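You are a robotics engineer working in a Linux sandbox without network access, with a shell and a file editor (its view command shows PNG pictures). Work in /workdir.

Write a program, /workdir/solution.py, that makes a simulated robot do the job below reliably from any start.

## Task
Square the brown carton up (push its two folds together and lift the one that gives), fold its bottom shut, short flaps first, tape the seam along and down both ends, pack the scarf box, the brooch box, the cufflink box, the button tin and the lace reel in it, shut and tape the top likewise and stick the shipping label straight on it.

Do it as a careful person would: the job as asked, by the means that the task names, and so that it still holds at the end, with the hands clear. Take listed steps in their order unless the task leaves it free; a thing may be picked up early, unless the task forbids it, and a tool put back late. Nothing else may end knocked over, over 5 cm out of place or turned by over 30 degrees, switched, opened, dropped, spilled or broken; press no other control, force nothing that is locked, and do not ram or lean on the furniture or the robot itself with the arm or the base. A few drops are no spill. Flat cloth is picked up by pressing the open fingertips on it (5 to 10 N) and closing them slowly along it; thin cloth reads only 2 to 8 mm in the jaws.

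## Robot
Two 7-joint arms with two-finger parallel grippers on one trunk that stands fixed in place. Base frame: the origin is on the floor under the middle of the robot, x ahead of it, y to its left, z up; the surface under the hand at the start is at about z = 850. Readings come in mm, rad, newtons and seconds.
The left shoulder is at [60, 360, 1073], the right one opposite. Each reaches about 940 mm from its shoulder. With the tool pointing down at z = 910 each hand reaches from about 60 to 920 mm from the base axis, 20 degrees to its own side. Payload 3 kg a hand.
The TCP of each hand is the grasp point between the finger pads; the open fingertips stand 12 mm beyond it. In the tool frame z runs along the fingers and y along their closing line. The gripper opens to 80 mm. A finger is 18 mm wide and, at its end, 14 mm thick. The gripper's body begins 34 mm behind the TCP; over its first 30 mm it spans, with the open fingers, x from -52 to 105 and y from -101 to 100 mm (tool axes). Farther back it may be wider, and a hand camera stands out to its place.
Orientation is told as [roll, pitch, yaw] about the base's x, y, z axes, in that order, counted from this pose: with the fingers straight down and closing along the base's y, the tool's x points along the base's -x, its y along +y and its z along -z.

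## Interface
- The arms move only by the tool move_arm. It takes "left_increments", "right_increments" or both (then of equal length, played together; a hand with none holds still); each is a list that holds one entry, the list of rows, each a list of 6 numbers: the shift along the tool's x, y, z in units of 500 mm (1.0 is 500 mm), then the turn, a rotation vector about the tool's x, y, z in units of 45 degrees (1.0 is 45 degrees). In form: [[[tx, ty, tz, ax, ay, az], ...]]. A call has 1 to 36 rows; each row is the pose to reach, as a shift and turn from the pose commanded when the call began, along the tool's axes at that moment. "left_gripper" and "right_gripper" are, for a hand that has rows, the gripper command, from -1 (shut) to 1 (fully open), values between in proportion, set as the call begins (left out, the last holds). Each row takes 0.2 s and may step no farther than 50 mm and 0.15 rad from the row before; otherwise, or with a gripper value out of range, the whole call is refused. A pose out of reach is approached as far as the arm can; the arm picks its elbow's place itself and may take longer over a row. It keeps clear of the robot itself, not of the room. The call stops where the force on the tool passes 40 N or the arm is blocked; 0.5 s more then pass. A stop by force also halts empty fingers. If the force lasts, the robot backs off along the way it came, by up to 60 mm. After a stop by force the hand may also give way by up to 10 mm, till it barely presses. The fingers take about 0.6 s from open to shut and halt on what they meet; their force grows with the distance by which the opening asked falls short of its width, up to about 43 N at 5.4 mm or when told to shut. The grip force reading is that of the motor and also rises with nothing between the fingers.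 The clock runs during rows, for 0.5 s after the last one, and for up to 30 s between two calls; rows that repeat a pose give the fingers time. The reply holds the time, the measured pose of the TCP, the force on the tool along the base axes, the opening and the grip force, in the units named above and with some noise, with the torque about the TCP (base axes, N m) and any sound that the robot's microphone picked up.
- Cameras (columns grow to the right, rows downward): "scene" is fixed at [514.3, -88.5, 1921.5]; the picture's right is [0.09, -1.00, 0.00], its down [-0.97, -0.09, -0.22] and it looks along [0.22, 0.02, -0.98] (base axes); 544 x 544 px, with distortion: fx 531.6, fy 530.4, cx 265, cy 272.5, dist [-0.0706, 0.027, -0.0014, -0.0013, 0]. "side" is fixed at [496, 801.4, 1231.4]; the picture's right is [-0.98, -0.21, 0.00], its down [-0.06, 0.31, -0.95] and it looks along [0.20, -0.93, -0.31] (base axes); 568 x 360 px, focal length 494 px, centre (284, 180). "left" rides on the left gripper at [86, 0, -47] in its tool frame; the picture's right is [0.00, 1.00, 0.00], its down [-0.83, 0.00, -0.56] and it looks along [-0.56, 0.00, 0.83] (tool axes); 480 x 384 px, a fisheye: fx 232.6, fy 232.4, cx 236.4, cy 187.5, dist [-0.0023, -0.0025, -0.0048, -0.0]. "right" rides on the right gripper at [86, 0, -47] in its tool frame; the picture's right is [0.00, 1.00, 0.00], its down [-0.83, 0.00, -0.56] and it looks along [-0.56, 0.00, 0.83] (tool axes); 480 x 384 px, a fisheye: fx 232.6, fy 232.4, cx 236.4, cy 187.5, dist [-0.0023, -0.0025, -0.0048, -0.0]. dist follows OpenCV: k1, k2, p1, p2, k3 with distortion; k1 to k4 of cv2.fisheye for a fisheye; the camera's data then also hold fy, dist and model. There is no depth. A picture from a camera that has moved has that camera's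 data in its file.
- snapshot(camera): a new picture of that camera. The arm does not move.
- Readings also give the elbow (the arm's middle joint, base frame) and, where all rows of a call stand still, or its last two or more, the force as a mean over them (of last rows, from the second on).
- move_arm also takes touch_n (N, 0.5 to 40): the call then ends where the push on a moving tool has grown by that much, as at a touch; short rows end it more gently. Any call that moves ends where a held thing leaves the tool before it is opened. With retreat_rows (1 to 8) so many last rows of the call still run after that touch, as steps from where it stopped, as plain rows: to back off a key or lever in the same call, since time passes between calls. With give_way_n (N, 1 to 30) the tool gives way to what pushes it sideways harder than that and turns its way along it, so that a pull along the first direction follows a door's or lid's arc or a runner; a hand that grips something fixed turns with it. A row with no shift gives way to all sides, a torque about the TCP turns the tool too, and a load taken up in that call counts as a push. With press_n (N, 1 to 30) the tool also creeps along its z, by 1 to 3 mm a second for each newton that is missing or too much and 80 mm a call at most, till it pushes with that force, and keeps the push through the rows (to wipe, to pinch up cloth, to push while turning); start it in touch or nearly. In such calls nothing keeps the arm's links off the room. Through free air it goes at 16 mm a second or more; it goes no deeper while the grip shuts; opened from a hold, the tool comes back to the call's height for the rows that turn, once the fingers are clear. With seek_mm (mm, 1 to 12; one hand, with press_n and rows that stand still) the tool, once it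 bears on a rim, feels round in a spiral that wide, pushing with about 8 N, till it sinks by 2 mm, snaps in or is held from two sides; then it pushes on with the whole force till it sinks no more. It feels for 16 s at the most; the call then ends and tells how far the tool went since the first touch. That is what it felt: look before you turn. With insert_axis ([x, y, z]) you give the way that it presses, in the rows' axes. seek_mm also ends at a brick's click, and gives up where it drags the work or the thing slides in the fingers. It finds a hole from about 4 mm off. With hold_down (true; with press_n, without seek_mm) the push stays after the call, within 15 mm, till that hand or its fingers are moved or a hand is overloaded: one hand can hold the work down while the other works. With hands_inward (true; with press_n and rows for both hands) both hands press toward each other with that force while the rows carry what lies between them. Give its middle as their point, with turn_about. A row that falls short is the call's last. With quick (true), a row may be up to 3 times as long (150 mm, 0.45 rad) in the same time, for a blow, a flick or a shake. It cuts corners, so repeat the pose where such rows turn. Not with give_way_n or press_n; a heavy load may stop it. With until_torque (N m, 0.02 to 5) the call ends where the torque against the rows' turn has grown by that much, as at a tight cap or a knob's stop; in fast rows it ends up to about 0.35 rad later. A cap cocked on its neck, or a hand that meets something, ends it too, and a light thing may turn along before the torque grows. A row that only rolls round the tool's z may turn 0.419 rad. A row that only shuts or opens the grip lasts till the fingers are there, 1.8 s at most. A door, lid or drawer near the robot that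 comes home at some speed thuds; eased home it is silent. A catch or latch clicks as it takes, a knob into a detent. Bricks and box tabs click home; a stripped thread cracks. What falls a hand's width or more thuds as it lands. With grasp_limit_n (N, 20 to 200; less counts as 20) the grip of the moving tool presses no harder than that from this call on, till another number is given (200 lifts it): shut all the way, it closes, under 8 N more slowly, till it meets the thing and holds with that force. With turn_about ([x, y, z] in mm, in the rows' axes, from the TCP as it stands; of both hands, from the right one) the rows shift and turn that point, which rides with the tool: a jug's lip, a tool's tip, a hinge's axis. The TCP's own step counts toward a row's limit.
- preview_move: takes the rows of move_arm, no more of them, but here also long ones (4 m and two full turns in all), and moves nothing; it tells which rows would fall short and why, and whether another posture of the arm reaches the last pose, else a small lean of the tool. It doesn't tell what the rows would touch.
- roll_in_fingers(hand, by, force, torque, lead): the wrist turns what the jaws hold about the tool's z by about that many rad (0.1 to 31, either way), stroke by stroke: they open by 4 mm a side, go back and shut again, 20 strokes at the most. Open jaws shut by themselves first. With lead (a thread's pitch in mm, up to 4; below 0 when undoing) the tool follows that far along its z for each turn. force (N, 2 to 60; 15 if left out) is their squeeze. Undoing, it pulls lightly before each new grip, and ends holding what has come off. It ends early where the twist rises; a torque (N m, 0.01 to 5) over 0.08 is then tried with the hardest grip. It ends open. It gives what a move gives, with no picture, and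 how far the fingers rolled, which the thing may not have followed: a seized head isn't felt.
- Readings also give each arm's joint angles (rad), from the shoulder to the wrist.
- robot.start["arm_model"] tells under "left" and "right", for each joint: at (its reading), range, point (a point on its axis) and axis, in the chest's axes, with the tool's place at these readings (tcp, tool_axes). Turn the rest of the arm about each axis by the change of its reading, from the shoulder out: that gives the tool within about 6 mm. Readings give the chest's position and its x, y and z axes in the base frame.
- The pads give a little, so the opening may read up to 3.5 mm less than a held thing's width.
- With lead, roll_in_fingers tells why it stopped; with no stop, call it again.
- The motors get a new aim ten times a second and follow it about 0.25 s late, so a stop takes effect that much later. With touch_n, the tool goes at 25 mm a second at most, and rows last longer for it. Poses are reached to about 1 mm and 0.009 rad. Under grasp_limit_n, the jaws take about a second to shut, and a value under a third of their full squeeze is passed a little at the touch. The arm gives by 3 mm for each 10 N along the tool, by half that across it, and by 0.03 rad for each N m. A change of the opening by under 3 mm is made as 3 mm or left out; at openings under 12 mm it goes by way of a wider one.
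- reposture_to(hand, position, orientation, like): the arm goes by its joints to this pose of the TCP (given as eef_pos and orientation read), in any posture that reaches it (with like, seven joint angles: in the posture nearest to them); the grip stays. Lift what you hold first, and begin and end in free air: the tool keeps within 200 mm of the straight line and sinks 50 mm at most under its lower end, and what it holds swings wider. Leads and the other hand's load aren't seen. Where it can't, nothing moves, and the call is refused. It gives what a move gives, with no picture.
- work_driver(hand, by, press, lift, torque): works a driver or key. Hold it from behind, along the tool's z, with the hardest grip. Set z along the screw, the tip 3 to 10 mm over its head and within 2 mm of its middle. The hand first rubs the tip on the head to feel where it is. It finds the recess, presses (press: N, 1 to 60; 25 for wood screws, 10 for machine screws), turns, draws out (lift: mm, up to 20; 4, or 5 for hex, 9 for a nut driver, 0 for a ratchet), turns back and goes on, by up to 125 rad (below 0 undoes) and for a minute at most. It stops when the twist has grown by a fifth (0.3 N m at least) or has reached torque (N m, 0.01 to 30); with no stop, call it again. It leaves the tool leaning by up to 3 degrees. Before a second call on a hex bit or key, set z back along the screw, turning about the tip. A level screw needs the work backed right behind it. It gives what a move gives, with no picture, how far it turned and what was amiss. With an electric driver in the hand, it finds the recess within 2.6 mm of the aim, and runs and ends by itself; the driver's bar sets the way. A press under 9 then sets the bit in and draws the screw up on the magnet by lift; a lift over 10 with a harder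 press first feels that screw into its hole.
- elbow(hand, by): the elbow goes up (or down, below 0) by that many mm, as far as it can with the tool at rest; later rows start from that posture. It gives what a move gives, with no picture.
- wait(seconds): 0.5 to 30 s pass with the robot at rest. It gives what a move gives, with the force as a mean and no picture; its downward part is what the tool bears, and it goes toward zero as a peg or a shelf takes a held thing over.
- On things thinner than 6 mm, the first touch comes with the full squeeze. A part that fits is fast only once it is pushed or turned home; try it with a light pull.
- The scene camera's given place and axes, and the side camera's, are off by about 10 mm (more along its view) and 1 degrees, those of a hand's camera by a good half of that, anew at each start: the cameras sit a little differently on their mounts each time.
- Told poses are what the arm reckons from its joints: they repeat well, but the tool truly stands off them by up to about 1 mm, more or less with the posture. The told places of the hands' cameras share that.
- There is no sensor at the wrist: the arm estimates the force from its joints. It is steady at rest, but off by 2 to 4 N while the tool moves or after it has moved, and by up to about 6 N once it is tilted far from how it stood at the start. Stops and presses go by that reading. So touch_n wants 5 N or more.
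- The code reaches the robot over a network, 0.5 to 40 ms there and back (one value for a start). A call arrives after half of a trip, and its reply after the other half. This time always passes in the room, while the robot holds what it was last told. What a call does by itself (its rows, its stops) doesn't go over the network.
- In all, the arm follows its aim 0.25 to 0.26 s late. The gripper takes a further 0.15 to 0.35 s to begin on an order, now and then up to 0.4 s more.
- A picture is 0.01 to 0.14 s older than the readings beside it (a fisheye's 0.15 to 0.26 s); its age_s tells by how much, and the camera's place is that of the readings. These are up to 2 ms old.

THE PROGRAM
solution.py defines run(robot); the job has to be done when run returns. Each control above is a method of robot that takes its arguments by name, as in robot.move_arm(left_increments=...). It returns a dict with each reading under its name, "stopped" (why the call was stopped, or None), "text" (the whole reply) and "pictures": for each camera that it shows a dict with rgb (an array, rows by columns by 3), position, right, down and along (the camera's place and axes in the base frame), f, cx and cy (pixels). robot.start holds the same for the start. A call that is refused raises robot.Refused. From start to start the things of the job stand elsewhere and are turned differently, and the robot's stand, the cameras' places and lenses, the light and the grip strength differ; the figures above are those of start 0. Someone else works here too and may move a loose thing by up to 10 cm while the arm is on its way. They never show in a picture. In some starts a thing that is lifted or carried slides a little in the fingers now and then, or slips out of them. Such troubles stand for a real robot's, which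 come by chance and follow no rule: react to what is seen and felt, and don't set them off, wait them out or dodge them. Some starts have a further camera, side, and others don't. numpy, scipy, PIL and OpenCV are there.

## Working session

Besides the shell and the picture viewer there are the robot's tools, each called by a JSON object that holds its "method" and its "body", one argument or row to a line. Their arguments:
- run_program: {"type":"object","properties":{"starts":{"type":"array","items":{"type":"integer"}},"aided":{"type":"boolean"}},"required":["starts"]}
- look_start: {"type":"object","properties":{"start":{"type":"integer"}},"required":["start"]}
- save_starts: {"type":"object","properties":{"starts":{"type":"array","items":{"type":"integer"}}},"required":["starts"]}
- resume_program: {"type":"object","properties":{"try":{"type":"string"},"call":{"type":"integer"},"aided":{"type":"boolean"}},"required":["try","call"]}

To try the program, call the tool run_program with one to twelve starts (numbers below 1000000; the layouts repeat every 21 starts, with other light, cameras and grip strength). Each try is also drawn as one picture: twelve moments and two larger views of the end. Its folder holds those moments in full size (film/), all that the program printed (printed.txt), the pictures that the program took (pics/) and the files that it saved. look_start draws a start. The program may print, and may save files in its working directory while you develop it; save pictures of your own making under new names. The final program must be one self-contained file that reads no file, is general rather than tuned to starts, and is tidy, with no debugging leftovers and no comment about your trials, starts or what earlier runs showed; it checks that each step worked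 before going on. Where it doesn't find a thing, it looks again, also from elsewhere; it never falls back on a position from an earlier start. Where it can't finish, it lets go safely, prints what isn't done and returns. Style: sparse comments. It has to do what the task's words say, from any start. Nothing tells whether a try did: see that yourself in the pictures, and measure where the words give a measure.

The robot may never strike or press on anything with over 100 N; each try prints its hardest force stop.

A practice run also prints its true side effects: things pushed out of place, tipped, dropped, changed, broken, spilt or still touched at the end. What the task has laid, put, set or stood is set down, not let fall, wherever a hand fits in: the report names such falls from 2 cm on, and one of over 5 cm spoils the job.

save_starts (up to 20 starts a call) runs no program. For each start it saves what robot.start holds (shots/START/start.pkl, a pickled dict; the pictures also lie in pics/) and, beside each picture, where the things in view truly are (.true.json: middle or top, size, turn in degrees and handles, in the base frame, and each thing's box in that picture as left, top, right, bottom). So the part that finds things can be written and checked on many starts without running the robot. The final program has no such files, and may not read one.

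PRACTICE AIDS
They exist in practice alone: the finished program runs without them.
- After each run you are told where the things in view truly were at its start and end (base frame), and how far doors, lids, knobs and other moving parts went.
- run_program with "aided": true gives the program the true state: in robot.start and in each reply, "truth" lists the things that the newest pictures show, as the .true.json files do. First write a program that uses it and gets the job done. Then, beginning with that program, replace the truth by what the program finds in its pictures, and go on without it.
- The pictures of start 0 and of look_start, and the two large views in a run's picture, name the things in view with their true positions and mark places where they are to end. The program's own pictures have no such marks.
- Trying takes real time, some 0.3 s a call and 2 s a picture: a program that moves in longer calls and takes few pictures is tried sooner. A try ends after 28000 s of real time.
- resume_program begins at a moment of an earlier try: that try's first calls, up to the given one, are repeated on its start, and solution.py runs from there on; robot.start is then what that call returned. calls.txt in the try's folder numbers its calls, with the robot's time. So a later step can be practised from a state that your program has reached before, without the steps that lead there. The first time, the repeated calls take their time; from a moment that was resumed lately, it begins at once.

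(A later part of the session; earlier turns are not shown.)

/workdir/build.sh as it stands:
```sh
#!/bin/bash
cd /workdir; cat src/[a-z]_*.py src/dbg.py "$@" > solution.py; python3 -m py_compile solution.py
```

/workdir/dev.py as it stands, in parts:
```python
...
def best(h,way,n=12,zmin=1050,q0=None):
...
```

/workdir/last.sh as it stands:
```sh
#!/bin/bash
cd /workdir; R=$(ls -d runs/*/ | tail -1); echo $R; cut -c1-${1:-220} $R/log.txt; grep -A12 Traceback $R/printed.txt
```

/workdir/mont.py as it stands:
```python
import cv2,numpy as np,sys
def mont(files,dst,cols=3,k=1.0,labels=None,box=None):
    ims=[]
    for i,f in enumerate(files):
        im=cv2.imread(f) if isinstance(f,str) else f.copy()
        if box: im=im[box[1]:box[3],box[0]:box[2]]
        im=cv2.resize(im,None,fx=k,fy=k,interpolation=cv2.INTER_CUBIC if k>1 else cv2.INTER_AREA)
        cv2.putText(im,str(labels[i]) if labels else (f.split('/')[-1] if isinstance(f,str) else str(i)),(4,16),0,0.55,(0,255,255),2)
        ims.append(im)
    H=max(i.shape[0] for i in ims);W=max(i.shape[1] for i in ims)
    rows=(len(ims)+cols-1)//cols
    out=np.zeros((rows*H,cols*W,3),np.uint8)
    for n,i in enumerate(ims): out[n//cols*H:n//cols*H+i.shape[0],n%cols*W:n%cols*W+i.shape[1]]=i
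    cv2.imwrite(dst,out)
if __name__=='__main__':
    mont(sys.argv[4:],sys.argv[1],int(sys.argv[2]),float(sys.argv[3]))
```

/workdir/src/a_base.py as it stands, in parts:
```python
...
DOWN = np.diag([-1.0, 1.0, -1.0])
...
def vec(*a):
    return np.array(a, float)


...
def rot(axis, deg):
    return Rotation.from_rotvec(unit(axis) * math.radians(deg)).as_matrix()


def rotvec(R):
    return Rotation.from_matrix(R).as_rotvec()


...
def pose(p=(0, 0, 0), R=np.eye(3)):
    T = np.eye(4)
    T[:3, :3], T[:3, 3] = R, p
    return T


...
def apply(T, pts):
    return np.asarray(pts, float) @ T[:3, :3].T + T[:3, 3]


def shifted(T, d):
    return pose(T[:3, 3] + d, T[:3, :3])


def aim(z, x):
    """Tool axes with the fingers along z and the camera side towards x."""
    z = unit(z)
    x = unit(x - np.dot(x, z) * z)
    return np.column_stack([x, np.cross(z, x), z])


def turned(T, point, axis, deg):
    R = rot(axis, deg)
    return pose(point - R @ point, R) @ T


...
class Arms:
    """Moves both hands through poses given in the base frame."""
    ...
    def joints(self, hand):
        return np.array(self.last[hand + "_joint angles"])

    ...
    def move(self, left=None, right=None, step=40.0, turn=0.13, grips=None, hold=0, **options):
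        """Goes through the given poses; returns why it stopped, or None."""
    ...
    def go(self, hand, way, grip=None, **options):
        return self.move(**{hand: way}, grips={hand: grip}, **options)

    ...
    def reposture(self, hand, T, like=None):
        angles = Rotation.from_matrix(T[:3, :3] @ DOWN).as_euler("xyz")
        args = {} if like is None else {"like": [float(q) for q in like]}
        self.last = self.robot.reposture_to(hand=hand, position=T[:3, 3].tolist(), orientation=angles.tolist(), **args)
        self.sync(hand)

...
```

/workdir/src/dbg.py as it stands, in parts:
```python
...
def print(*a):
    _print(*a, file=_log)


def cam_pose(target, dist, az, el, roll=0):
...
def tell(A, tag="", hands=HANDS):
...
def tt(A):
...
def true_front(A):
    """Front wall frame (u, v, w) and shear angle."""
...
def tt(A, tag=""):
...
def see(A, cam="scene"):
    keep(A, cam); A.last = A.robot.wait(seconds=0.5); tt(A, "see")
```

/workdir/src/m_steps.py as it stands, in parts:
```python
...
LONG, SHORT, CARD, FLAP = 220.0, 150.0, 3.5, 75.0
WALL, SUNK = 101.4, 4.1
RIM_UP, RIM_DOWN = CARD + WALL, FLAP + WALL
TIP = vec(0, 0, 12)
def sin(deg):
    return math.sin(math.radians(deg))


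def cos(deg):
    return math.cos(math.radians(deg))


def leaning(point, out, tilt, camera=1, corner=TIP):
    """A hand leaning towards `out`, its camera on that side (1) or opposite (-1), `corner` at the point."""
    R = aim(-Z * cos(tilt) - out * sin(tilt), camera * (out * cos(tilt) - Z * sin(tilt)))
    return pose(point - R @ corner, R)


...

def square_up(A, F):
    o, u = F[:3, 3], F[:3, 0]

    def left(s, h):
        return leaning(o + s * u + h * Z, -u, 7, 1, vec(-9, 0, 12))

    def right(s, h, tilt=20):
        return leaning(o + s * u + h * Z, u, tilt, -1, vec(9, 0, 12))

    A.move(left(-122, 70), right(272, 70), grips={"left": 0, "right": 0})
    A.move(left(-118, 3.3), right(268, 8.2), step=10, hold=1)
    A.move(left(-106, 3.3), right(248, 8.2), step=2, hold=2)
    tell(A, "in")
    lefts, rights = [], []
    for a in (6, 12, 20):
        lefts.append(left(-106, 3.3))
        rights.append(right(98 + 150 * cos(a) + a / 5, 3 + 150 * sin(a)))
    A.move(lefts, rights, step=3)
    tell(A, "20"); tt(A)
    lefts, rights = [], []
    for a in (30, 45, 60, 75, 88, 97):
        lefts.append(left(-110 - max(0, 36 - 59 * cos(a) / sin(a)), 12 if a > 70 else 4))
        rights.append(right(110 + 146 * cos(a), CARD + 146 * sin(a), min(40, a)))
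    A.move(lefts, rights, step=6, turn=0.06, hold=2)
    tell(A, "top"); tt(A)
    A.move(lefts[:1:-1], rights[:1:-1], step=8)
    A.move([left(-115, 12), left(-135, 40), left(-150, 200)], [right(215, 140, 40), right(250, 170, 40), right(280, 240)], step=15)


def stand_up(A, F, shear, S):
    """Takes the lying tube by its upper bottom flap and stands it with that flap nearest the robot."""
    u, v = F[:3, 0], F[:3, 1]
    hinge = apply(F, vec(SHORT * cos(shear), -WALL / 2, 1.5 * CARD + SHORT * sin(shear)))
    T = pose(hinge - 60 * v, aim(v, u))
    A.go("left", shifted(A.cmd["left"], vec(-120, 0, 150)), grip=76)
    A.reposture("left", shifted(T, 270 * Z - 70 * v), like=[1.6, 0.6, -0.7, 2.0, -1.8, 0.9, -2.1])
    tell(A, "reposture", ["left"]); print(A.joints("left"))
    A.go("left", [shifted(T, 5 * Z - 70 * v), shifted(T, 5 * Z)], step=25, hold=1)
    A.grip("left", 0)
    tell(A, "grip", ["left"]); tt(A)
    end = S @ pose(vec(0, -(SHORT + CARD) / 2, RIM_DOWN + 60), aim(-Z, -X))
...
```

```bash
cd /workdir
cat > /tmp/ik1.py <<'E'
exec(open('/workdir/dev.py').read())
def gunpose(p, al, d):
    ex = -d*cos(al)-Z*sin(al); ey = -d*sin(al)+Z*cos(al)
    R = np.column_stack([ex, ey, np.cross(ex, ey)]); return pose(p-R@vec(142, -47, 0), R)
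import itertools
for yaw,cx,cy in ((180,705,-60),(180,705,-150),(160,705,-60),(140,705,-60),(120,700,-60),(90,680,-60)):
  for pitch,flip in ((0,0),(20,180),(0,180)):
    grip=pose(vec(-48,-16,-1),rot(Y,-pitch)@rot(Z,flip)@DOWN)
    d=vec(cos(yaw),sin(yaw),0)
    for top in (1030,958):
        c=vec(cx,cy,top)
        way=[gunpose(c+s*d+h*Z,al,d)@grip for s,h,al in ((-135,-45,80),(-125,10,75),(-60,12,60),(110,12,45),(125,-45,35),(125,-45,60))]
        print(yaw,cy,pitch,flip,top,best('right',way,n=8))
E
time python3 /tmp/ik1.py
```

```text
180 -60 0 0 1030 miss   0 margin 0.39 j4 maxdq 0.19 [-0.2  1.1  0.9  0.9  0.9  1.2  1.3][-1.6  0.4  1.9  2.4  1.5  1.   0.3]
180 -60 0 0 958 miss   0 margin 0.44 j4 maxdq 0.16 [-0.3  1.1  0.9  0.9  0.9  1.1  1.2][-1.3  0.5  1.6  2.4  1.5  1.   0.2]
180 -60 20 180 1030 miss   0 margin 0.35 j4 maxdq 0.20 [ 0.1  0.9  0.2  0.8  1.1  1.3 -1.8][ 0.  -0.3  0.3  2.4  1.6  1.  -2.6]
180 -60 20 180 958 miss   0 margin 0.19 j7 maxdq 0.17 [ 0.   0.9  0.3  1.   1.1  1.2 -1.9][-0.1 -0.2  0.4  2.4  1.7  1.  -2.8]
180 -60 0 180 1030 miss   0 margin 0.31 j7 maxdq 0.18 [ 0.1  1.   0.1  0.8  1.5  1.4 -1.9][ 0.  -0.1  0.2  2.4  1.7  1.4 -2.8]
180 -60 0 180 958 miss   0 margin 0.12 j7 maxdq 0.16 [ 0.1  1.   0.2  0.9  1.5  1.4 -2.1][-0.   0.   0.2  2.4  1.7  1.4 -2.9]
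180 -150 0 0 1030 miss   0 margin 0.39 j4 maxdq 0.17 [-0.1  0.9  0.2  0.9  1.5  1.5  1.2][-0.2 -0.2  0.2  2.4  1.6  1.6  0.4]
180 -150 0 0 958 miss   0 margin 0.39 j4 maxdq 0.15 [-0.1  1.   0.2  1.   1.4  1.5  1.1][-0.2 -0.   0.2  2.4  1.6  1.6  0.2]
180 -150 20 180 1030 miss   0 margin 0.27 j4 maxdq 0.19 [ 0.   0.8 -0.   0.9  1.2  1.4 -1.9][ 0.1 -0.3  0.   2.5  1.5  1.2 -2.6]
180 -150 20 180 958 miss   0 margin 0.22 j7 maxdq 0.16 [-0.   0.8  0.1  1.   1.2  1.3 -2. ][-0.1 -0.2  0.2  2.5  1.6  1.2 -2.8]
180 -150 0 180 1030 miss   0 margin 0.32 j7 maxdq 0.17 [-0.2  0.9  0.4  0.9  1.3  1.4 -2. ][-0.5 -0.2  0.5  2.4  1.6  1.6 -2.8]
180 -150 0 180 958 miss   0 margin 0.21 j5 maxdq 0.15 [ 0.5  1.3 -1.2  1.   2.7  2.  -1.9][ 1.5  1.1 -1.7  2.5  2.4  2.5 -2.6]
160 -60 0 0 1030 miss   0 margin 0.51 j5 maxdq 0.16 [-0.5  0.8  1.   1.4  1.2  0.7  1. ][-1.4  0.4  2.   2.3  2.1  0.6 -0. ]
160 -60 0 0 958 miss   0 margin 0.48 j5 maxdq 0.14 [-0.5  0.9  1.   1.4  1.2  0.7  0.8][-1.1  0.4  1.6  2.4  2.2  0.7 -0.2]
160 -60 20 180 1030 miss   0 margin 0.10 j2 maxdq 0.16 [-0.6  1.6  1.9  1.4 -1.1  0.8 -0.8][-1.   1.4  1.7  2.3 -2.1  0.4  0.2]
160 -60 20 180 958 miss   0 margin 0.06 j7 maxdq 0.30 [-0.   0.6  0.3  1.4  1.3  0.8 -2. ][-0.4 -0.2  1.   2.4  2.3  0.6 -2.9]
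160 -60 0 180 1030 miss   0 margin 0.12 j7 maxdq 0.15 [ 0.1  0.6  0.1  1.4  1.7  1.1 -2.2][ 0.3 -0.2  0.2  2.4  2.2  0.9 -2.9]
160 -60 0 180 958 miss   0 margin 0.05 j7 maxdq 0.91 [ 0.1  0.7  0.1  1.4  1.8  1.1 -2.3][-0.7 -0.1  1.2  2.4  2.3  1.1 -3.1]
140 -60 0 0 1030 miss  29 margin 0.05 j5 maxdq 0.91 [0.1 0.4 0.1 1.7 2.1 0.8 0.7][-0.9 -0.4  1.5  2.2  2.8  0.7  0.2]
140 -60 0 0 958 miss  75 margin 0.05 j5 maxdq 1.90 [0.  0.5 0.1 1.7 2.1 0.9 0.6][ 0.2  0.1  0.5  2.2  2.8  0.8 -0.3]
140 -60 20 180 1030 miss   0 margin 0.05 j2 maxdq 0.08 [ 1.1  1.6 -1.9  1.8  2.8  1.5 -1.4][ 2.2  1.4 -1.8  2.2  2.4  0.8 -1.8]
140 -60 20 180 958 miss   0 margin 0.05 j5 maxdq 0.15 [-0.4  1.   0.9  1.  -2.8 -0.5  1.7][-0.6  0.5  1.4  2.1 -2.7  0.4  1.8]
140 -60 0 180 1030 miss  29 margin 0.05 j5 maxdq 0.49 [ 0.2  0.4 -0.   1.7  2.1  0.8 -2.4][-0.9 -0.4  1.5  2.2  2.8  0.7 -2.9]
140 -60 0 180 958 miss  43 margin 0.05 j5 maxdq 1.24 [ 0.1  0.5  0.1  1.7  2.1  0.9 -2.6][ 0.3  0.1  0.4  2.2  2.8  0.8 -3.5]
120 -60 0 0 1030 miss   0 margin 0.05 j5 maxdq 0.09 [-0.9  1.6  1.7  1.8 -2.7  0.4 -2.3][-0.6  1.   1.6  2.  -2.8  0.9 -1.8]
120 -60 0 0 958 none
120 -60 20 180 1030 miss   0 margin 0.07 j7 maxdq 0.16 [-0.6  0.5  0.9  1.5 -2.6 -0.1  2. ][ 0.5  0.2  0.2  1.9 -2.   0.4  1.5]
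120 -60 20 180 958 miss   0 margin 0.07 j5 maxdq 0.10 [-0.7  0.7  1.1  1.6 -2.8  0.   2. ][-0.1  0.4  0.9  1.9 -2.2  0.6  1.6]
120 -60 0 180 1030 miss   2 margin 0.05 j5 maxdq 0.11 [ 1.5  1.1 -1.6  2.   2.8  1.  -1.9][ 2.   1.6 -1.7  1.9  2.8  0.5 -1.7]
120 -60 0 180 958 none
90 -60 0 0 1030 miss   0 margin 0.26 j5 maxdq 0.14 [ 1.6 -0.2 -1.2  2.2 -2.6  0.7 -0.8][ 1.5  0.6 -0.9  1.6 -1.7  0.6 -1.4]
90 -60 0 0 958 miss   0 margin 0.19 j5 maxdq 0.14 [ 1.5  0.1 -1.2  2.3 -2.7  0.7 -0.4][ 1.5  0.7 -0.9  1.6 -1.7  0.6 -1.2]
90 -60 20 180 1030 miss   0 margin 0.16 j7 maxdq 0.13 [-0.  -0.   0.2  2.1 -2.   0.3  1.9][ 0.4  0.5  0.5  1.5 -1.7  1.1  1.3]
90 -60 20 180 958 miss   0 margin 0.06 j7 maxdq 0.17 [-1.1  0.2  1.4  2.2 -2.2  0.5  2. ][-1.7 -0.8  2.2  1.5 -1.   0.6  1.3]
90 -60 0 180 1030 miss   0 margin 0.05 j2 maxdq 0.21 [ 1.7  1.7 -1.8  2.1  2.7  0.5 -1.3][ 1.7  1.6 -1.6  1.7  0.8  0.1  0.3]
90 -60 0 180 958 miss 114 margin 0.05 j1 maxdq 0.34 [ 2.  -0.7 -1.6  2.3 -2.8  1.1  2. ][ 2.8 -1.5 -1.6  1.9 -2.8  1.5  1.1]
real	0m10.105s
user	0m10.150s
sys	0m0.056s
```

```bash
cd /workdir && tail -5 runs/021_start2/calls.txt && cat > exp/e11.py <<'E'


def run(robot):
    A = Arms(robot)
    see(A)
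    S = pose(vec(695, -10, 850), rot(Z, -90))
    zh = RIM_DOWN - SUNK
    u, v = S[:3, 0], S[:3, 1]
    def at(s, inward, h, tilt=60, corner=TIP):
        return leaning(apply(S, vec(110 - inward, -75 + s, zh + h)), u, tilt, -1, corner)
    C = vec(-9, 0, 12)
    A.go("right", [at(75, -20, 90, 45, C), at(75, 22, 45, 45, C)], step=15, hold=2); tell(A, "ready"); tt(A)
    for i, h in ((24, 15), (24, 3), (23, -8), (21, -16), (19, -22)):
        A.go("right", at(75, i, h, 45, C), step=4, hold=2); tell(A, f"h{h}"); tt(A)
    A.go("right", [at(75, 22, 10, 45, C), at(75, -20, 90, 45, C)], step=10); see(A)
    # far long flap, pulled towards the robot at its right end
    def far(f, r, x=70):
        p = apply(S, vec(x, 75 - r*sin(f) + 3.5*cos(f), RIM_DOWN + r*cos(f) + 3.5*sin(f)))
        R = aim(-Z*cos(25) - u*sin(25), v)
        R = aim(-Z*cos(25) - u*sin(25), u)
        return pose(p - R @ vec(0, 0, 12) + 14*v*max(0, cos(f*1.2)), R)
    A.go("right", [shifted(far(0, 62), vec(25, -60, 80)), shifted(far(0, 62), vec(25, 0, 60)), shifted(far(0, 62), vec(25, 0, 0))], step=20, hold=2); tell(A, "behind"); tt(A)
    for f in (5, 12, 20, 30, 45):
        A.go("right", far(f, 62), step=4, hold=2); tell(A, f"f{f}"); tt(A)
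    see(A, "side"); see(A)
E
./build.sh exp/e11.py
```

```text
51 112.3 s move_arm
52 113.2 s move_arm
53 113.2 s snapshot
54 114.2 s wait
55 114.3 s snapshot
```

{"method": "resume_program", "body": {
  "try": "021_start2",
  "call": 55,
  "aided": true
}}

```text
start 2: the program ran to its end; ended at 149 s after 21 calls; force stops 2, the hardest at 47 N; side effects: pc carton back bottom is still touched; pc carton front bottom is still touched; picture: runs/022_start2/film.png
truly, at the start (base frame, mm): brown carton middle [715.0, -15.0, 852.0], turned -95.0 degrees; scarf box middle [686.0, 278.0, 872.0], turned 83.0 degrees; brown carton inside top [671.0, -11.0, 928.0], turned -95.0 degrees; brooch box middle [765.0, 220.0, 871.0], turned 83.0 degrees; cufflink box middle [776.0, 315.0, 873.0], turned 83.0 degrees; button tin middle [847.0, 210.0, 873.0], turned 83.0 degrees; lace reel middle [859.0, 305.0, 873.0], turned 83.0 degrees; shipping label middle [984.0, -318.0, 925.0], turned -89.0 degrees; brown carton back bottom flap middle [615.0, -157.0, 861.0], turned to 0.0 degrees (shut 90.0, open 0.0); brown carton right bottom flap middle [616.0, -192.0, 854.0], turned to -0.0 degrees (shut 90.0, open 0.0); brown carton back wall middle [703.0, -164.0, 861.0], turned to 178.0 degrees (shut 90.0, open 0.0); brown carton right wall middle [701.0, -199.0, 854.0], turned to 2.0 degrees (shut 90.0, open 0.0); brown carton front bottom flap middle [627.0, -8.0, 852.0], turned to 0.0 degrees (shut 90.0, open 0.0); brown carton left bottom flap middle [633.0, 27.0, 858.0], turned to 0.0 degrees (shut 90.0, open 0.0); brown carton back top flap middle [792.0, -171.0, 861.0], turned to 0.0 degrees (shut 90.0, open 0.0); brown carton left wall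 middle [718.0, 20.0, 858.0], turned to 2.0 degrees (shut 90.0, open 0.0)
truly, at the end (base frame, mm): brown carton middle [769.0, -8.0, 976.0], turned 89.0 degrees; scarf box middle [684.0, 298.0, 872.0], turned 79.0 degrees; brown carton inside top [692.0, -7.0, 1021.0], turned 89.0 degrees; brooch box middle [758.0, 235.0, 871.0], turned 79.0 degrees; cufflink box middle [777.0, 329.0, 873.0], turned 79.0 degrees; button tin middle [839.0, 219.0, 873.0], turned 79.0 degrees; lace reel middle [858.0, 313.0, 873.0], turned 79.0 degrees; shipping label middle [984.0, -318.0, 925.0], turned -89.0 degrees; brown carton back bottom flap middle [615.0, -12.0, 1065.0], turned to -0.3 degrees (shut 90.0, open 0.0); brown carton front bottom flap middle [763.0, -8.0, 1065.0], turned to 8.1 degrees (shut 90.0, open 0.0); brown carton left bottom flap middle [690.0, -86.0, 1036.0], turned to 70.5 degrees (shut 90.0, open 0.0); brown carton back wall middle [615.0, -12.0, 976.0], turned to 87.8 degrees (shut 90.0, open 0.0); brown carton right bottom flap middle [693.0, 102.0, 1061.0], turned to -0.0 degrees (shut 90.0, open 0.0); brown carton left wall middle [691.0, -122.0, 976.0], turned to 92.2 degrees (shut 90.0, open 0.0); brown carton right wall middle [693.0, 102.0, 976.0], turned to 92.2 degrees (shut 90.0, open 0.0); brown carton back top flap middle [616.0, -12.0, 888.0], turned to 1.0 degrees (shut 90.0, open 0.0)
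truly, parts that move: brown carton back bottom flap turns from 90 (shut) to 0 (open) degrees: 0 at the start, -0.4 to 0.2 on the way, -0.3 at the end; brown carton right bottom flap turns from 90 (shut) to 0 (open) degrees: -0 at the start, -0 to -0 on the way, -0 at the end; brown carton back wall turns from 90 (shut) to 0 (open) degrees: 178 at the start, 50.8 to 178 on the way, 87.8 at the end; brown carton right wall turns from 90 (shut) to 0 (open) degrees: 2 at the start, 2 to 99.4 on the way, 92.2 at the end; brown carton front bottom flap turns from 90 (shut) to 0 (open) degrees: 0 at the start, -5.6 to 14.5 on the way, 8.1 at the end; brown carton left bottom flap turns from 90 (shut) to 0 (open) degrees: 0 at the start, 0 to 132.4 on the way, 70.5 at the end; brown carton back top flap turns from 90 (shut) to 0 (open) degrees: 0 at the start, 0 to 1 on the way, 1 at the end; brown carton left wall turns from 90 (shut) to 0 (open) degrees: 2 at the start, 2 to 129.2 on the way, 92.2 at the end
```

```bash
cd /workdir && ./last.sh
```

```text
runs/022_start2/
      see wall=86 b[L41 R-0 F-0 B-0] t[- - - B0] at [695.4 -15.5 976.3] yaw 90.2 v[   0    0 -100]
[ready] t=118.0 | l [ 619  -10 1087] e0.1/0.00 F[ 0.  -0.1  0.9] w3.4 | r [ 696 -100 1082] e0.8/0.01 F[-1.6  1.9 -2.1] w0.0
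       wall=85 b[L39 R-0 F-0 B-0] t[L0 - - -] at [695.5 -16.  976.6] yaw 90.2 v[   0    0 -100]
[h15] t=120.5 | l [ 618   -9 1087] e0.5/0.00 F[1.3 1.  0. ] w3.4 | r [ 699 -105 1070] e19.5/0.08 F[-2.6 -5.  25.7] w0.0
       wall=85 b[L42 R-0 F-2 B-0] t[L0 - - -] at [695.2 -16.  976.4] yaw 90.1 v[   0    0 -100]
[h3] t=122.0 | l [ 618  -10 1087] e0.9/0.00 F[ 1.3 -0.6 -0.1] w3.4 | r [ 701 -107 1064] e26.5/0.12 F[-2.6 -5.9 36.8] w0.0
       wall=86 b[L45 R-0 F-2 B-0] t[L0 - - -] at [694.8 -16.4 976.5] yaw 90.2 v[   0    0 -100]
[h-8] t=123.0 STOP=row 3 (right hand): the force on the tool passed its limit  | l [ 619   -9 1087] e0.4/0.00 F[1.4 0.5 0.3] w3.4 | r [ 703 -107 1063] e0.0/0.00 F[-3.3  2.6 -1. ] w0.0
       wall=86 b[L47 R-0 F-1 B0] t[L0 - - -] at [695.8 -15.  976.6] yaw 90.2 v[   0    0 -100]
[h-16] t=126.1 | l [ 619   -9 1087] e0.3/0.00 F[ 0.9 -1.7  0.2] w3.4 | r [ 695 -103 1025] e4.3/0.01 F[-2.4  0.6  7.1] w0.0
       wall=90 b[L125 R-0 F-1 B0] t[L0 - - -] at [695.8 -10.  976.3] yaw 90.1 v[   0    0 -100]
[h-22] t=127.4 | l [ 619   -9 1087] e0.3/0.00 F[-0.2 -2.2  0.2] w3.4 | r [ 694 -103 1020] e5.3/0.01 F[-0.9  4.8  9.4] w0.0
       wall=90 b[L132 R-0 F-1 B0] t[L0 - - -] at [695.2 -10.5 976.3] yaw 90.0 v[   0    0 -100]
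      see wall=87 b[L70 R-0 F-1 B-0] t[- - - B0] at [696.  -13.7 976.5] yaw 90.1 v[   0    0 -100]
[behind] t=135.9 | l [ 619   -9 1087] e0.2/0.00 F[-0.9 -2.7  1.2] w3.4 | r [ 774 -145 1160] e0.0/0.00 F[-1.4  1.8 -1.6] w0.0 // right hand out of reach, approached as far as the arm can: row 18 (row 18: the arm is stretc
       wall=87 b[L70 R-0 F-1 B-0] t[- - - B0] at [696.  -13.9 976.5] yaw 90.0 v[   0    0 -100]
[f5] t=141.2 | l [ 618  -10 1087] e0.8/0.00 F[ 0.  -2.7  0.3] w3.4 | r [ 784  -92 1117] e18.7/0.02 F[-0.6 -8.5 23. ] w0.0
       wall=90 b[L70 R-0 F-6 B-0] t[- - - B-0] at [694.9  -9.6 976.6] yaw 90.6 v[   0    0 -100]
[f12] t=142.5 | l [ 618  -10 1087] e0.8/0.00 F[ 0.1 -2.5 -0.8] w3.4 | r [ 776  -92 1117] e19.3/0.02 F[  0.6 -10.2  24.1] w0.0
       wall=90 b[L70 R-0 F0 B-0] t[- - - B-0] at [695.   -9.6 976.5] yaw 90.6 v[   0    0 -100]
[f20] t=144.0 | l [ 619  -10 1087] e0.3/0.00 F[ 0.9 -2.7 -1.5] w3.4 | r [ 767  -92 1116] e20.9/0.02 F[-0.5 -8.8 27.3] w0.0
       wall=90 b[L70 R-0 F7 B-0] t[- - - B0] at [695.1  -9.6 976.3] yaw 90.6 v[   0    0 -100]
[f30] t=145.7 | l [ 618  -11 1086] e2.1/0.00 F[ 0.  -6.  -1.4] w3.4 | r [ 755  -89 1115] e22.5/0.02 F[ 0.9 -3.7 30.3] w0.0
       wall=92 b[L71 R-0 F14 B-0] t[- - - B1] at [694.6  -9.3 976.3] yaw 89.8 v[   0    0 -100]
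[f45] t=147.2 STOP=row 6 (right hand): the force on the tool passed its limit  | l [ 615  -11 1087] e4.3/0.01 F[-1.1 -0.7 -0.4] w3.4 | r [ 747  -89 1115] e0.0/0.00 F[-0.5  0.5  4. ] w0.2
       wall=92 b[L71 R-0 F8 B-0] t[- - - B1] at [691.9  -9.9 976.4] yaw 89.5 v[   0    0 -100]
      see wall=92 b[L70 R-0 F8 B-0] t[- - - B1] at [692.  -10.  976.3] yaw 89.4 v[   0    0 -100]
      see wall=92 b[L70 R-0 F8 B-0] t[- - - B1] at [692.  -10.  976.3] yaw 89.4 v[   0    0 -100]
```

```bash
cd /workdir
cat > exp/e11.py <<'E'


def run(robot):
    A = Arms(robot)
    see(A)
    S = pose(vec(695, -10, 850), rot(Z, -90))
    zh = RIM_DOWN - SUNK
    u, v = S[:3, 0], S[:3, 1]
    T = A.cmd["left"]
    hinge = apply(S, vec(0, -75, RIM_DOWN))
    def trial():
        for f in (0, 5, 10, 15, 20, 25, 32):
            stop = A.go("left", shifted(turned(T, hinge, Y, f), -3*Z), turn=0.03, hold=2); tell(A, f"f{f}", ["left"]); print("   tq", A.last["left_torque"]); tt(A)
            if stop: break
        see(A, "right")
        A.go("left", [shifted(turned(T, hinge, Y, f), -2*Z) for f in (15, 0, -8)], turn=0.05, hold=2); tt(A)
        A.go("left", T, turn=0.05, hold=2); tt(A)
    A.go("right", cam_pose(vec(695, -100, 1030), 220, 90, 25))
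    trial()
E
./build.sh exp/e11.py
```

```text
(no output)
```

{"method": "resume_program", "body": {
  "try": "021_start2",
  "call": 55,
  "aided": true
}}

```text
start 2: the program ran to its end; ended at 133 s after 14 calls; force stops 0; side effects: pc carton back bottom is still touched; picture: runs/023_start2/film.png
truly, at the start (base frame, mm): brown carton middle [715.0, -15.0, 852.0], turned -95.0 degrees; scarf box middle [686.0, 278.0, 872.0], turned 83.0 degrees; brown carton inside top [671.0, -11.0, 928.0], turned -95.0 degrees; brooch box middle [765.0, 220.0, 871.0], turned 83.0 degrees; cufflink box middle [776.0, 315.0, 873.0], turned 83.0 degrees; button tin middle [847.0, 210.0, 873.0], turned 83.0 degrees; lace reel middle [859.0, 305.0, 873.0], turned 83.0 degrees; shipping label middle [984.0, -318.0, 925.0], turned -89.0 degrees; brown carton back bottom flap middle [615.0, -157.0, 861.0], turned to 0.0 degrees (shut 90.0, open 0.0); brown carton right bottom flap middle [616.0, -192.0, 854.0], turned to -0.0 degrees (shut 90.0, open 0.0); brown carton back wall middle [703.0, -164.0, 861.0], turned to 178.0 degrees (shut 90.0, open 0.0); brown carton right wall middle [701.0, -199.0, 854.0], turned to 2.0 degrees (shut 90.0, open 0.0); brown carton front bottom flap middle [627.0, -8.0, 852.0], turned to 0.0 degrees (shut 90.0, open 0.0); brown carton left bottom flap middle [633.0, 27.0, 858.0], turned to 0.0 degrees (shut 90.0, open 0.0); brown carton back top flap middle [792.0, -171.0, 861.0], turned to 0.0 degrees (shut 90.0, open 0.0); brown carton left wall middle [718.0, 20.0, 858.0], turned to 2.0 degrees (shut 90.0, open 0.0)
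truly, at the end (base frame, mm): brown carton middle [773.0, -33.0, 984.0], turned 90.0 degrees; scarf box middle [684.0, 298.0, 872.0], turned 79.0 degrees; brown carton inside top [694.0, -33.0, 1025.0], turned 90.0 degrees; brooch box middle [758.0, 235.0, 871.0], turned 79.0 degrees; cufflink box middle [777.0, 329.0, 873.0], turned 79.0 degrees; button tin middle [839.0, 219.0, 873.0], turned 79.0 degrees; lace reel middle [858.0, 313.0, 873.0], turned 79.0 degrees; shipping label middle [984.0, -318.0, 925.0], turned -89.0 degrees; brown carton back bottom flap middle [618.0, -11.0, 1065.0], turned to 3.3 degrees (shut 90.0, open 0.0); brown carton left bottom flap middle [696.0, -110.0, 1056.0], turned to 39.5 degrees (shut 90.0, open 0.0); brown carton back wall middle [621.0, -11.0, 976.0], turned to 98.6 degrees (shut 90.0, open 0.0); brown carton right bottom flap middle [693.0, 90.0, 1065.0], turned to -0.1 degrees (shut 90.0, open 0.0); brown carton front bottom flap middle [771.0, -33.0, 1073.0], turned to -4.1 degrees (shut 90.0, open 0.0); brown carton left wall middle [696.0, -134.0, 980.0], turned to 81.4 degrees (shut 90.0, open 0.0); brown carton right wall middle [697.0, 90.0, 980.0], turned to 81.4 degrees (shut 90.0, open 0.0); brown carton back top flap middle [627.0, -11.0, 888.0], turned to 2.2 degrees (shut 90.0, open 0.0)
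truly, parts that move: brown carton back bottom flap turns from 90 (shut) to 0 (open) degrees: 0 at the start, -2.7 to 12.8 on the way, 3.3 at the end; brown carton right bottom flap turns from 90 (shut) to 0 (open) degrees: -0 at the start, -0.1 to -0 on the way, -0.1 at the end; brown carton back wall turns from 90 (shut) to 0 (open) degrees: 178 at the start, 94.2 to 178 on the way, 98.6 at the end; brown carton right wall turns from 90 (shut) to 0 (open) degrees: 2 at the start, 2 to 85.8 on the way, 81.4 at the end; brown carton front bottom flap turns from 90 (shut) to 0 (open) degrees: 0 at the start, -7.2 to 0 on the way, -4.1 at the end; brown carton left bottom flap turns from 90 (shut) to 0 (open) degrees: 0 at the start, 0 to 40.9 on the way, 39.5 at the end; brown carton back top flap turns from 90 (shut) to 0 (open) degrees: 0 at the start, 0 to 2.2 on the way, 2.2 at the end; brown carton left wall turns from 90 (shut) to 0 (open) degrees: 2 at the start, 2 to 85.8 on the way, 81.4 at the end
```

```bash
cd /workdir && ./last.sh
```

```text
runs/023_start2/
      see wall=86 b[L41 R-0 F-0 B-0] t[- - - B0] at [695.4 -15.5 976.3] yaw 90.2 v[   0    0 -100]
[f0] t=118.7 | l [ 619  -10 1086] e3.0/0.00 F[0.2 0.3 5.2] w3.4
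   tq [0.05, 0.08, 0.12]
       wall=86 b[L41 R-0 F-0 B-0] t[- - - B0] at [695.4 -15.6 976.3] yaw 90.2 v[   0    0 -100]
[f5] t=120.2 | l [ 624  -10 1086] e3.0/0.01 F[-1.3 -0.1  6.1] w3.4
   tq [0.14, -0.07, 0.07]
       wall=86 b[L39 R-0 F-0 B4] t[- - - B0] at [696.  -16.  976.3] yaw 90.2 v[   0    0 -100]
[f10] t=121.7 | l [ 630   -9 1086] e3.4/0.02 F[-0.5 -0.7  3.8] w3.4
   tq [0.2, -0.15, 0.12]
       wall=84 b[L39 R-0 F-1 B8] t[- - - B0] at [698.4 -16.6 976.3] yaw 90.4 v[   0    0 -100]
[f15] t=123.2 | l [ 635  -10 1086] e3.9/0.02 F[-0.1  0.4  5.8] w4.4
   tq [0.08, -0.24, 0.33]
       wall=82 b[L39 R-0 F-3 B9] t[- - - B0] at [701.6 -19.  976.3] yaw 90.6 v[   0    0 -100]
[f20] t=124.7 | l [ 640   -9 1085] e5.0/0.02 F[-1.   1.5  7.9] w5.3
   tq [0.0, -0.39, 0.25]
       wall=81 b[L39 R-0 F-5 B11] t[- - - B0] at [705.3 -21.5 976.3] yaw 90.4 v[   0    0 -100]
[f25] t=126.2 | l [ 644  -10 1084] e6.1/0.02 F[-0.8 -1.7 10. ] w6.3
   tq [0.29, -0.39, 0.02]
       wall=78 b[L40 R-0 F-7 B13] t[- - - B0] at [705.4 -25.5 976.3] yaw 90.1 v[   0    0 -100]
[f32] t=127.1 | l [ 644  -10 1084] e0.0/0.00 F[-1.3 -1.6 10.1] w6.3 // left hand out of reach, approached as far as the arm can: row 2 (row 2: the arm is stretched; short by 4.0 mm and 0.052 rad)
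   tq [0.28, -0.4, 0.03]
       wall=78 b[L40 R-0 F-7 B13] t[- - - B0] at [705.4 -25.5 976.3] yaw 90.1 v[   0    0 -100]
      see wall=78 b[L40 R-0 F-7 B13] t[- - - B0] at [705.6 -25.5 976.3] yaw 90.1 v[   0    0 -100]
       wall=81 b[L40 R-0 F-4 B-3] t[- - - B1] at [695.5 -22.  981.7] yaw 90.2 v[   7    0 -100]
       wall=81 b[L40 R-0 F-4 B3] t[- - - B2] at [696.9 -22.  980.3] yaw 90.0 v[   5    0 -100]
```

```bash
cd /workdir
python3 - <<'E'
s=open('/workdir/src/m_steps.py').read()
i=s.index('def square_up'); 
s=s[:i]+'''def square_up(A, F):
    o, u = F[:3, 3], F[:3, 0]

    def left(s, h):
        return leaning(o + s * u + h * Z, -u, 7, 1, vec(-9, 0, 12))

    def right(s, h, tilt=20):
        return leaning(o + s * u + h * Z, u, tilt, -1, vec(9, 0, 12))

    def fold(a, radius=146):
        return right(110 + radius * cos(a), CARD + radius * sin(a), np.interp(a, (30, 40, 90, 140), (30, 40, 40, 15)))

    A.move(left(-122, 70), right(272, 70), grips={"left": 0, "right": 0})
    A.move(left(-118, 3.3), right(268, 8.2), step=10, hold=1)
    A.move(left(-106, 3.3), right(248, 8.2), step=2, hold=2)
    tell(A, "in")
    A.go("right", [right(98 + 150 * cos(a) + a / 5, 3 + 150 * sin(a)) for a in (6, 12, 20)], step=3)
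    tell(A, "20"); tt(A)
    angles = (30, 45, 60, 75, 85)
    lefts = [left(-110 - max(0, 36 - 59 * cos(a) / sin(a)), 12 if a > 70 else 4) for a in angles]
    A.move(lefts, [fold(a) for a in angles], step=6, turn=0.06)
    tell(A, "top"); tt(A)
    A.go("left", [left(-160, 50), left(-170, 200), left(-260, 260)], step=25)
    tell(A, "left gone"); tt(A)
    for a in (95, 105, 115, 125, 138):
        A.go("right", fold(a, 147), step=6, hold=2); tell(A, a, ["right"]); tt(A)
    for a in (125, 110, 95):
        A.go("right", fold(a, 150), step=6, hold=2); tell(A, a, ["right"]); tt(A)
    A.go("right", [right(135, 185, 40), right(260, 260)], step=15)


def stand_up(A, F, shear, B):
    """Takes the lying tube by its upper bottom flap and stands it with that flap on the left."""
    u, v = F[:3, 0], F[:3, 1]
    hinge = apply(F, vec(SHORT * cos(shear), -WALL / 2, 1.5 * CARD + SHORT * sin(shear)))
    T = pose(hinge - 60 * v, aim(v, -u))
    A.go("left", shifted(A.cmd["left"], vec(-120, 0, 100)), grip=76)
    A.reposture("left", shifted(T, 220 * Z - 70 * v), like=[1.6, 0.7, -0.7, 1.9, -1.8, 0.9, 1.1])
    tell(A, "reposture", ["left"]); print(A.joints("left"))
    A.go("left", [shifted(T, -70 * v), T], step=25, hold=1)
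    A.grip("left", 0)
    tell(A, "grip", ["left"]); tt(A); print(A.joints("left"))
    end = B @ pose(vec(0, (SHORT + CARD) / 2, RIM_DOWN + 60), DOWN)
    yaw = math.degrees(rotvec(end[:3, :3] @ (rot(-u, 90) @ T[:3, :3]).T)[2])
    way = [shifted(T, 60 * Z), shifted(T, 120 * Z)]
    for t in np.linspace(0, 1, 9)[1:]:
        R = rot(Z, yaw * t**1.5) @ rot(-u, 90 * min(1, 1.3 * t)) @ T[:3, :3]
        p = T[:3, 3] + t * (end - T)[:3, 3]
        way.append(pose(vec(p[0], p[1], B[2, 3] + np.interp(t, (0, 0.25, 0.7, 1), (270, 330, 310, 265))), R))
    A.go("left", way + [shifted(end, 15 * Z)], step=25, turn=0.11)
    tell(A, "turned", ["left"]); tt(A); print(A.joints("left"))
    A.go("left", end, step=6, hold=1)
    tell(A, "down", ["left"]); tt(A)
'''
open('/workdir/src/m_steps.py','w').write(s)
E
cat > exp/e8.py <<'E'


def flat(A):
    F0 = true_front(A)[0]
    return pose(vec(*F0[:2, 3], 850), rot(Z, math.degrees(math.atan2(F0[1, 0], F0[0, 0]))))


def run(robot):
    A = Arms(robot)
    see(A)
    edge = 585
    F = flat(A)
    square_up(A, F); see(A)
    B = pose(vec(edge + 115, -40, 850), rot(Z, -20))
    stand_up(A, flat(A), true_front(A)[1], B); see(A)
E
./build.sh exp/e8.py
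```

```text
(no output)
```

{"method": "resume_program", "body": {
  "try": "018_start2",
  "call": 7,
  "aided": true
}}

```text
start 2: the program ran to its end; ended at 79 s after 27 calls; force stops 1, the hardest at 40 N; side effects: pc carton back bottom is still touched; picture: runs/024_start2/film.png
truly, at the start (base frame, mm): brown carton middle [715.0, -15.0, 852.0], turned -95.0 degrees; scarf box middle [686.0, 278.0, 872.0], turned 83.0 degrees; brown carton inside top [671.0, -11.0, 928.0], turned -95.0 degrees; brooch box middle [765.0, 220.0, 871.0], turned 83.0 degrees; cufflink box middle [776.0, 315.0, 873.0], turned 83.0 degrees; button tin middle [847.0, 210.0, 873.0], turned 83.0 degrees; lace reel middle [859.0, 305.0, 873.0], turned 83.0 degrees; shipping label middle [984.0, -318.0, 925.0], turned -89.0 degrees; brown carton back bottom flap middle [615.0, -157.0, 861.0], turned to 0.0 degrees (shut 90.0, open 0.0); brown carton right bottom flap middle [616.0, -192.0, 854.0], turned to -0.0 degrees (shut 90.0, open 0.0); brown carton back wall middle [703.0, -164.0, 861.0], turned to 178.0 degrees (shut 90.0, open 0.0); brown carton right wall middle [701.0, -199.0, 854.0], turned to 2.0 degrees (shut 90.0, open 0.0); brown carton front bottom flap middle [627.0, -8.0, 852.0], turned to 0.0 degrees (shut 90.0, open 0.0); brown carton left bottom flap middle [633.0, 27.0, 858.0], turned to 0.0 degrees (shut 90.0, open 0.0); brown carton back top flap middle [792.0, -171.0, 861.0], turned to 0.0 degrees (shut 90.0, open 0.0); brown carton left wall middle [718.0, 20.0, 858.0], turned to 2.0 degrees (shut 90.0, open 0.0)
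truly, at the end (base frame, mm): brown carton middle [616.0, -15.0, 983.0], turned -35.0 degrees; scarf box middle [686.0, 278.0, 872.0], turned 83.0 degrees; brown carton inside top [661.0, 50.0, 1022.0], turned -35.0 degrees; brooch box middle [765.0, 220.0, 871.0], turned 83.0 degrees; cufflink box middle [776.0, 315.0, 873.0], turned 83.0 degrees; button tin middle [847.0, 210.0, 873.0], turned 83.0 degrees; lace reel middle [859.0, 305.0, 873.0], turned 83.0 degrees; shipping label middle [984.0, -318.0, 925.0], turned -89.0 degrees; brown carton back bottom flap middle [771.0, 2.0, 1065.0], turned to 0.1 degrees (shut 90.0, open 0.0); brown carton front bottom flap middle [619.0, -10.0, 1071.0], turned to 0.2 degrees (shut 90.0, open 0.0); brown carton right bottom flap middle [785.0, -69.0, 1065.0], turned to -0.0 degrees (shut 90.0, open 0.0); brown carton left bottom flap middle [605.0, 60.0, 1064.0], turned to -0.0 degrees (shut 90.0, open 0.0); brown carton back wall middle [768.0, -3.0, 977.0], turned to 141.7 degrees (shut 90.0, open 0.0); brown carton right wall middle [782.0, -74.0, 980.0], turned to 38.3 degrees (shut 90.0, open 0.0); brown carton left wall middle [602.0, 55.0, 979.0], turned to 38.3 degrees (shut 90.0, open 0.0); brown carton back top flap middle [764.0, -9.0, 888.0], turned to 0.4 degrees (shut 90.0, open 0.0)
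truly, parts that move: brown carton back bottom flap turns from 90 (shut) to 0 (open) degrees: 0 at the start, -0.3 to 0.2 on the way, 0.1 at the end; brown carton right bottom flap turns from 90 (shut) to 0 (open) degrees: -0 at the start, -0.1 to -0 on the way, -0 at the end; brown carton back wall turns from 90 (shut) to 0 (open) degrees: 178 at the start, 99.7 to 178 on the way, 141.7 at the end; brown carton right wall turns from 90 (shut) to 0 (open) degrees: 2 at the start, 2 to 80.3 on the way, 38.3 at the end; brown carton front bottom flap turns from 90 (shut) to 0 (open) degrees: 0 at the start, 0 to 0.2 on the way, 0.2 at the end; brown carton left bottom flap turns from 90 (shut) to 0 (open) degrees: 0 at the start, 0 to 0 on the way, -0 at the end; brown carton back top flap turns from 90 (shut) to 0 (open) degrees: 0 at the start, 0 to 0.4 on the way, 0.4 at the end; brown carton left wall turns from 90 (shut) to 0 (open) degrees: 2 at the start, 2 to 80.3 on the way, 38.3 at the end
```

```bash
cd /workdir && ./last.sh
```

```text
runs/024_start2/
      see wall=2 b[- R-0 F0 B0] t[- - F0 B0] at [ 724.7 -119.   856.3] yaw -90.1 v[100   0   1]
[in] t=21.8 | l [727  79 863] e7.2/0.01 F[ 0.2 11.4  1.3] w0.0 | r [ 725 -312  868] e7.7/0.01 F[ -1.1 -12.1  -1.1] w0.0
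[20] t=25.7 | l [726  78 863] e6.4/0.01 F[0.4 9.8 0.8] w0.0 | r [ 725 -304  914] e5.1/0.01 F[-2.2 -9.  -1.3] w0.0
       wall=20 b[L0 R-0 - -] t[L0 - F0 B0] at [ 724.1 -112.4  879.9] yaw -90.1 v[100   0   0]
[top] t=32.0 | l [727 110 875] e4.1/0.02 F[-1.   5.3  5.1] w0.0 | r [ 726 -185 1007] e5.9/0.01 F[-1.6 -4.   6. ] w0.0
       wall=80 b[L0 R-0 - B0] t[L0 - - B0] at [723.9 -47.6 927.4] yaw -90.0 v[100   0   0]
[left gone] t=35.3 | l [ 726  227 1120] e1.0/0.00 F[ 1.1 -1.4 -0.4] w0.0 | r [ 725 -181 1002] e0.4/0.00 F[-2.1  2.8 -2.7] w0.0
       wall=25 b[- R0 F0 B0] t[- - F0 B0] at [724.2 -51.8 885.3] yaw -90.1 v[100   0   0]
[95] t=37.2 | r [ 724 -155 1004] e0.4/0.00 F[-1.4  2.  -2.7] w0.0
       wall=25 b[- R0 F0 B0] t[- - F0 B0] at [724.2 -51.8 885.3] yaw -90.1 v[100   0   0]
[105] t=39.1 | r [ 725 -130 1000] e0.6/0.00 F[-2.5  2.5 -2.1] w0.0
       wall=25 b[- R0 F0 B0] t[- - F0 B0] at [724.2 -51.8 885.3] yaw -90.1 v[100   0   0]
[115] t=41.1 | r [ 724 -105  993] e0.7/0.00 F[-1.9  1.2 -0.6] w0.0
       wall=25 b[- R0 F0 B0] t[- - F0 B0] at [724.2 -51.8 885.3] yaw -90.1 v[100   0   0]
[125] t=43.0 | r [725 -82 981] e1.0/0.00 F[-0.6  0.7 -1.1] w0.0
       wall=25 b[- R0 F0 B0] t[- - F0 B0] at [724.2 -51.8 885.3] yaw -90.1 v[100   0   0]
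[138] t=45.1 | r [725 -56 961] e0.6/0.01 F[-0.8  0.1 -0.3] w0.0
       wall=25 b[- R0 F0 B0] t[- - F0 B0] at [724.2 -51.8 885.3] yaw -90.1 v[100   0   0]
[125] t=47.2 | r [725 -80 984] e0.6/0.00 F[-1.6  2.4 -1.1] w0.0
       wall=25 b[- R0 F0 B0] t[- - F0 B0] at [724.2 -51.8 885.3] yaw -90.1 v[100   0   0]
[110] t=49.5 | r [ 725 -117 1000] e0.6/0.00 F[-1.3  2.6 -2. ] w0.0
       wall=25 b[- R0 F0 B0] t[- - F0 B0] at [724.2 -51.8 885.3] yaw -90.1 v[100   0   0]
[95] t=51.8 | r [ 725 -155 1007] e0.8/0.00 F[-2.5  3.5 -1.9] w0.0
       wall=25 b[- R0 F0 B0] t[- - F0 B0] at [724.2 -51.8 885.3] yaw -90.1 v[100   0   0]
      see wall=25 b[- R0 - B0] t[- - - B0] at [724.1 -51.8 885.2] yaw -90.1 v[100   0   0]
[reposture] t=63.0 | l [ 544 -120 1138] e0.0/0.00 F[ 3.3 -0.3  0.8] w75.8
[ 1.7  0.3 -0.8  2.  -1.9  1.   0.8]
[grip] t=68.0 | l [ 612 -120  919] e0.9/0.01 F[-0.7 -2.7  2.1] w2.5
       wall=25 b[L0 R-0 F0 B-0] t[- - - B0] at [742.6 -45.4 885. ] yaw -86.3 v[100   6   0]
[ 1.5  0.8 -0.7  1.8 -1.9  0.9  1.2]
[turned] t=72.1 STOP=row 19 (left hand): the held thing left the tool; the comma | l [ 663  -52 1172] e0.0/0.00 F[-0.9 -1.5  0.7] w0.0
       wall=38 b[L-0 R-0 F0 B0] t[- - - -] at [670.9 -18.2 976.3] yaw -47.7 v[   0    0 -100]
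[ 1.1  0.4 -0.5  1.5 -0.5  1.  -0.3]
[down] t=77.5 STOP=row 24 (left hand): the force on the tool passed its limit  | l [ 729   32 1115] e0.0/0.00 F[ 2.4 -1.2  6.5] w0.0
       wall=38 b[L-0 R-0 F0 B0] t[- - - B0] at [691.7  -9.7 979.7] yaw -34.8 v[  -4   -6 -100]
      see wall=38 b[L-0 R-0 F0 B0] t[- - - B0] at [691.8  -9.5 979.7] yaw -34.9 v[  -4   -5 -100]
```

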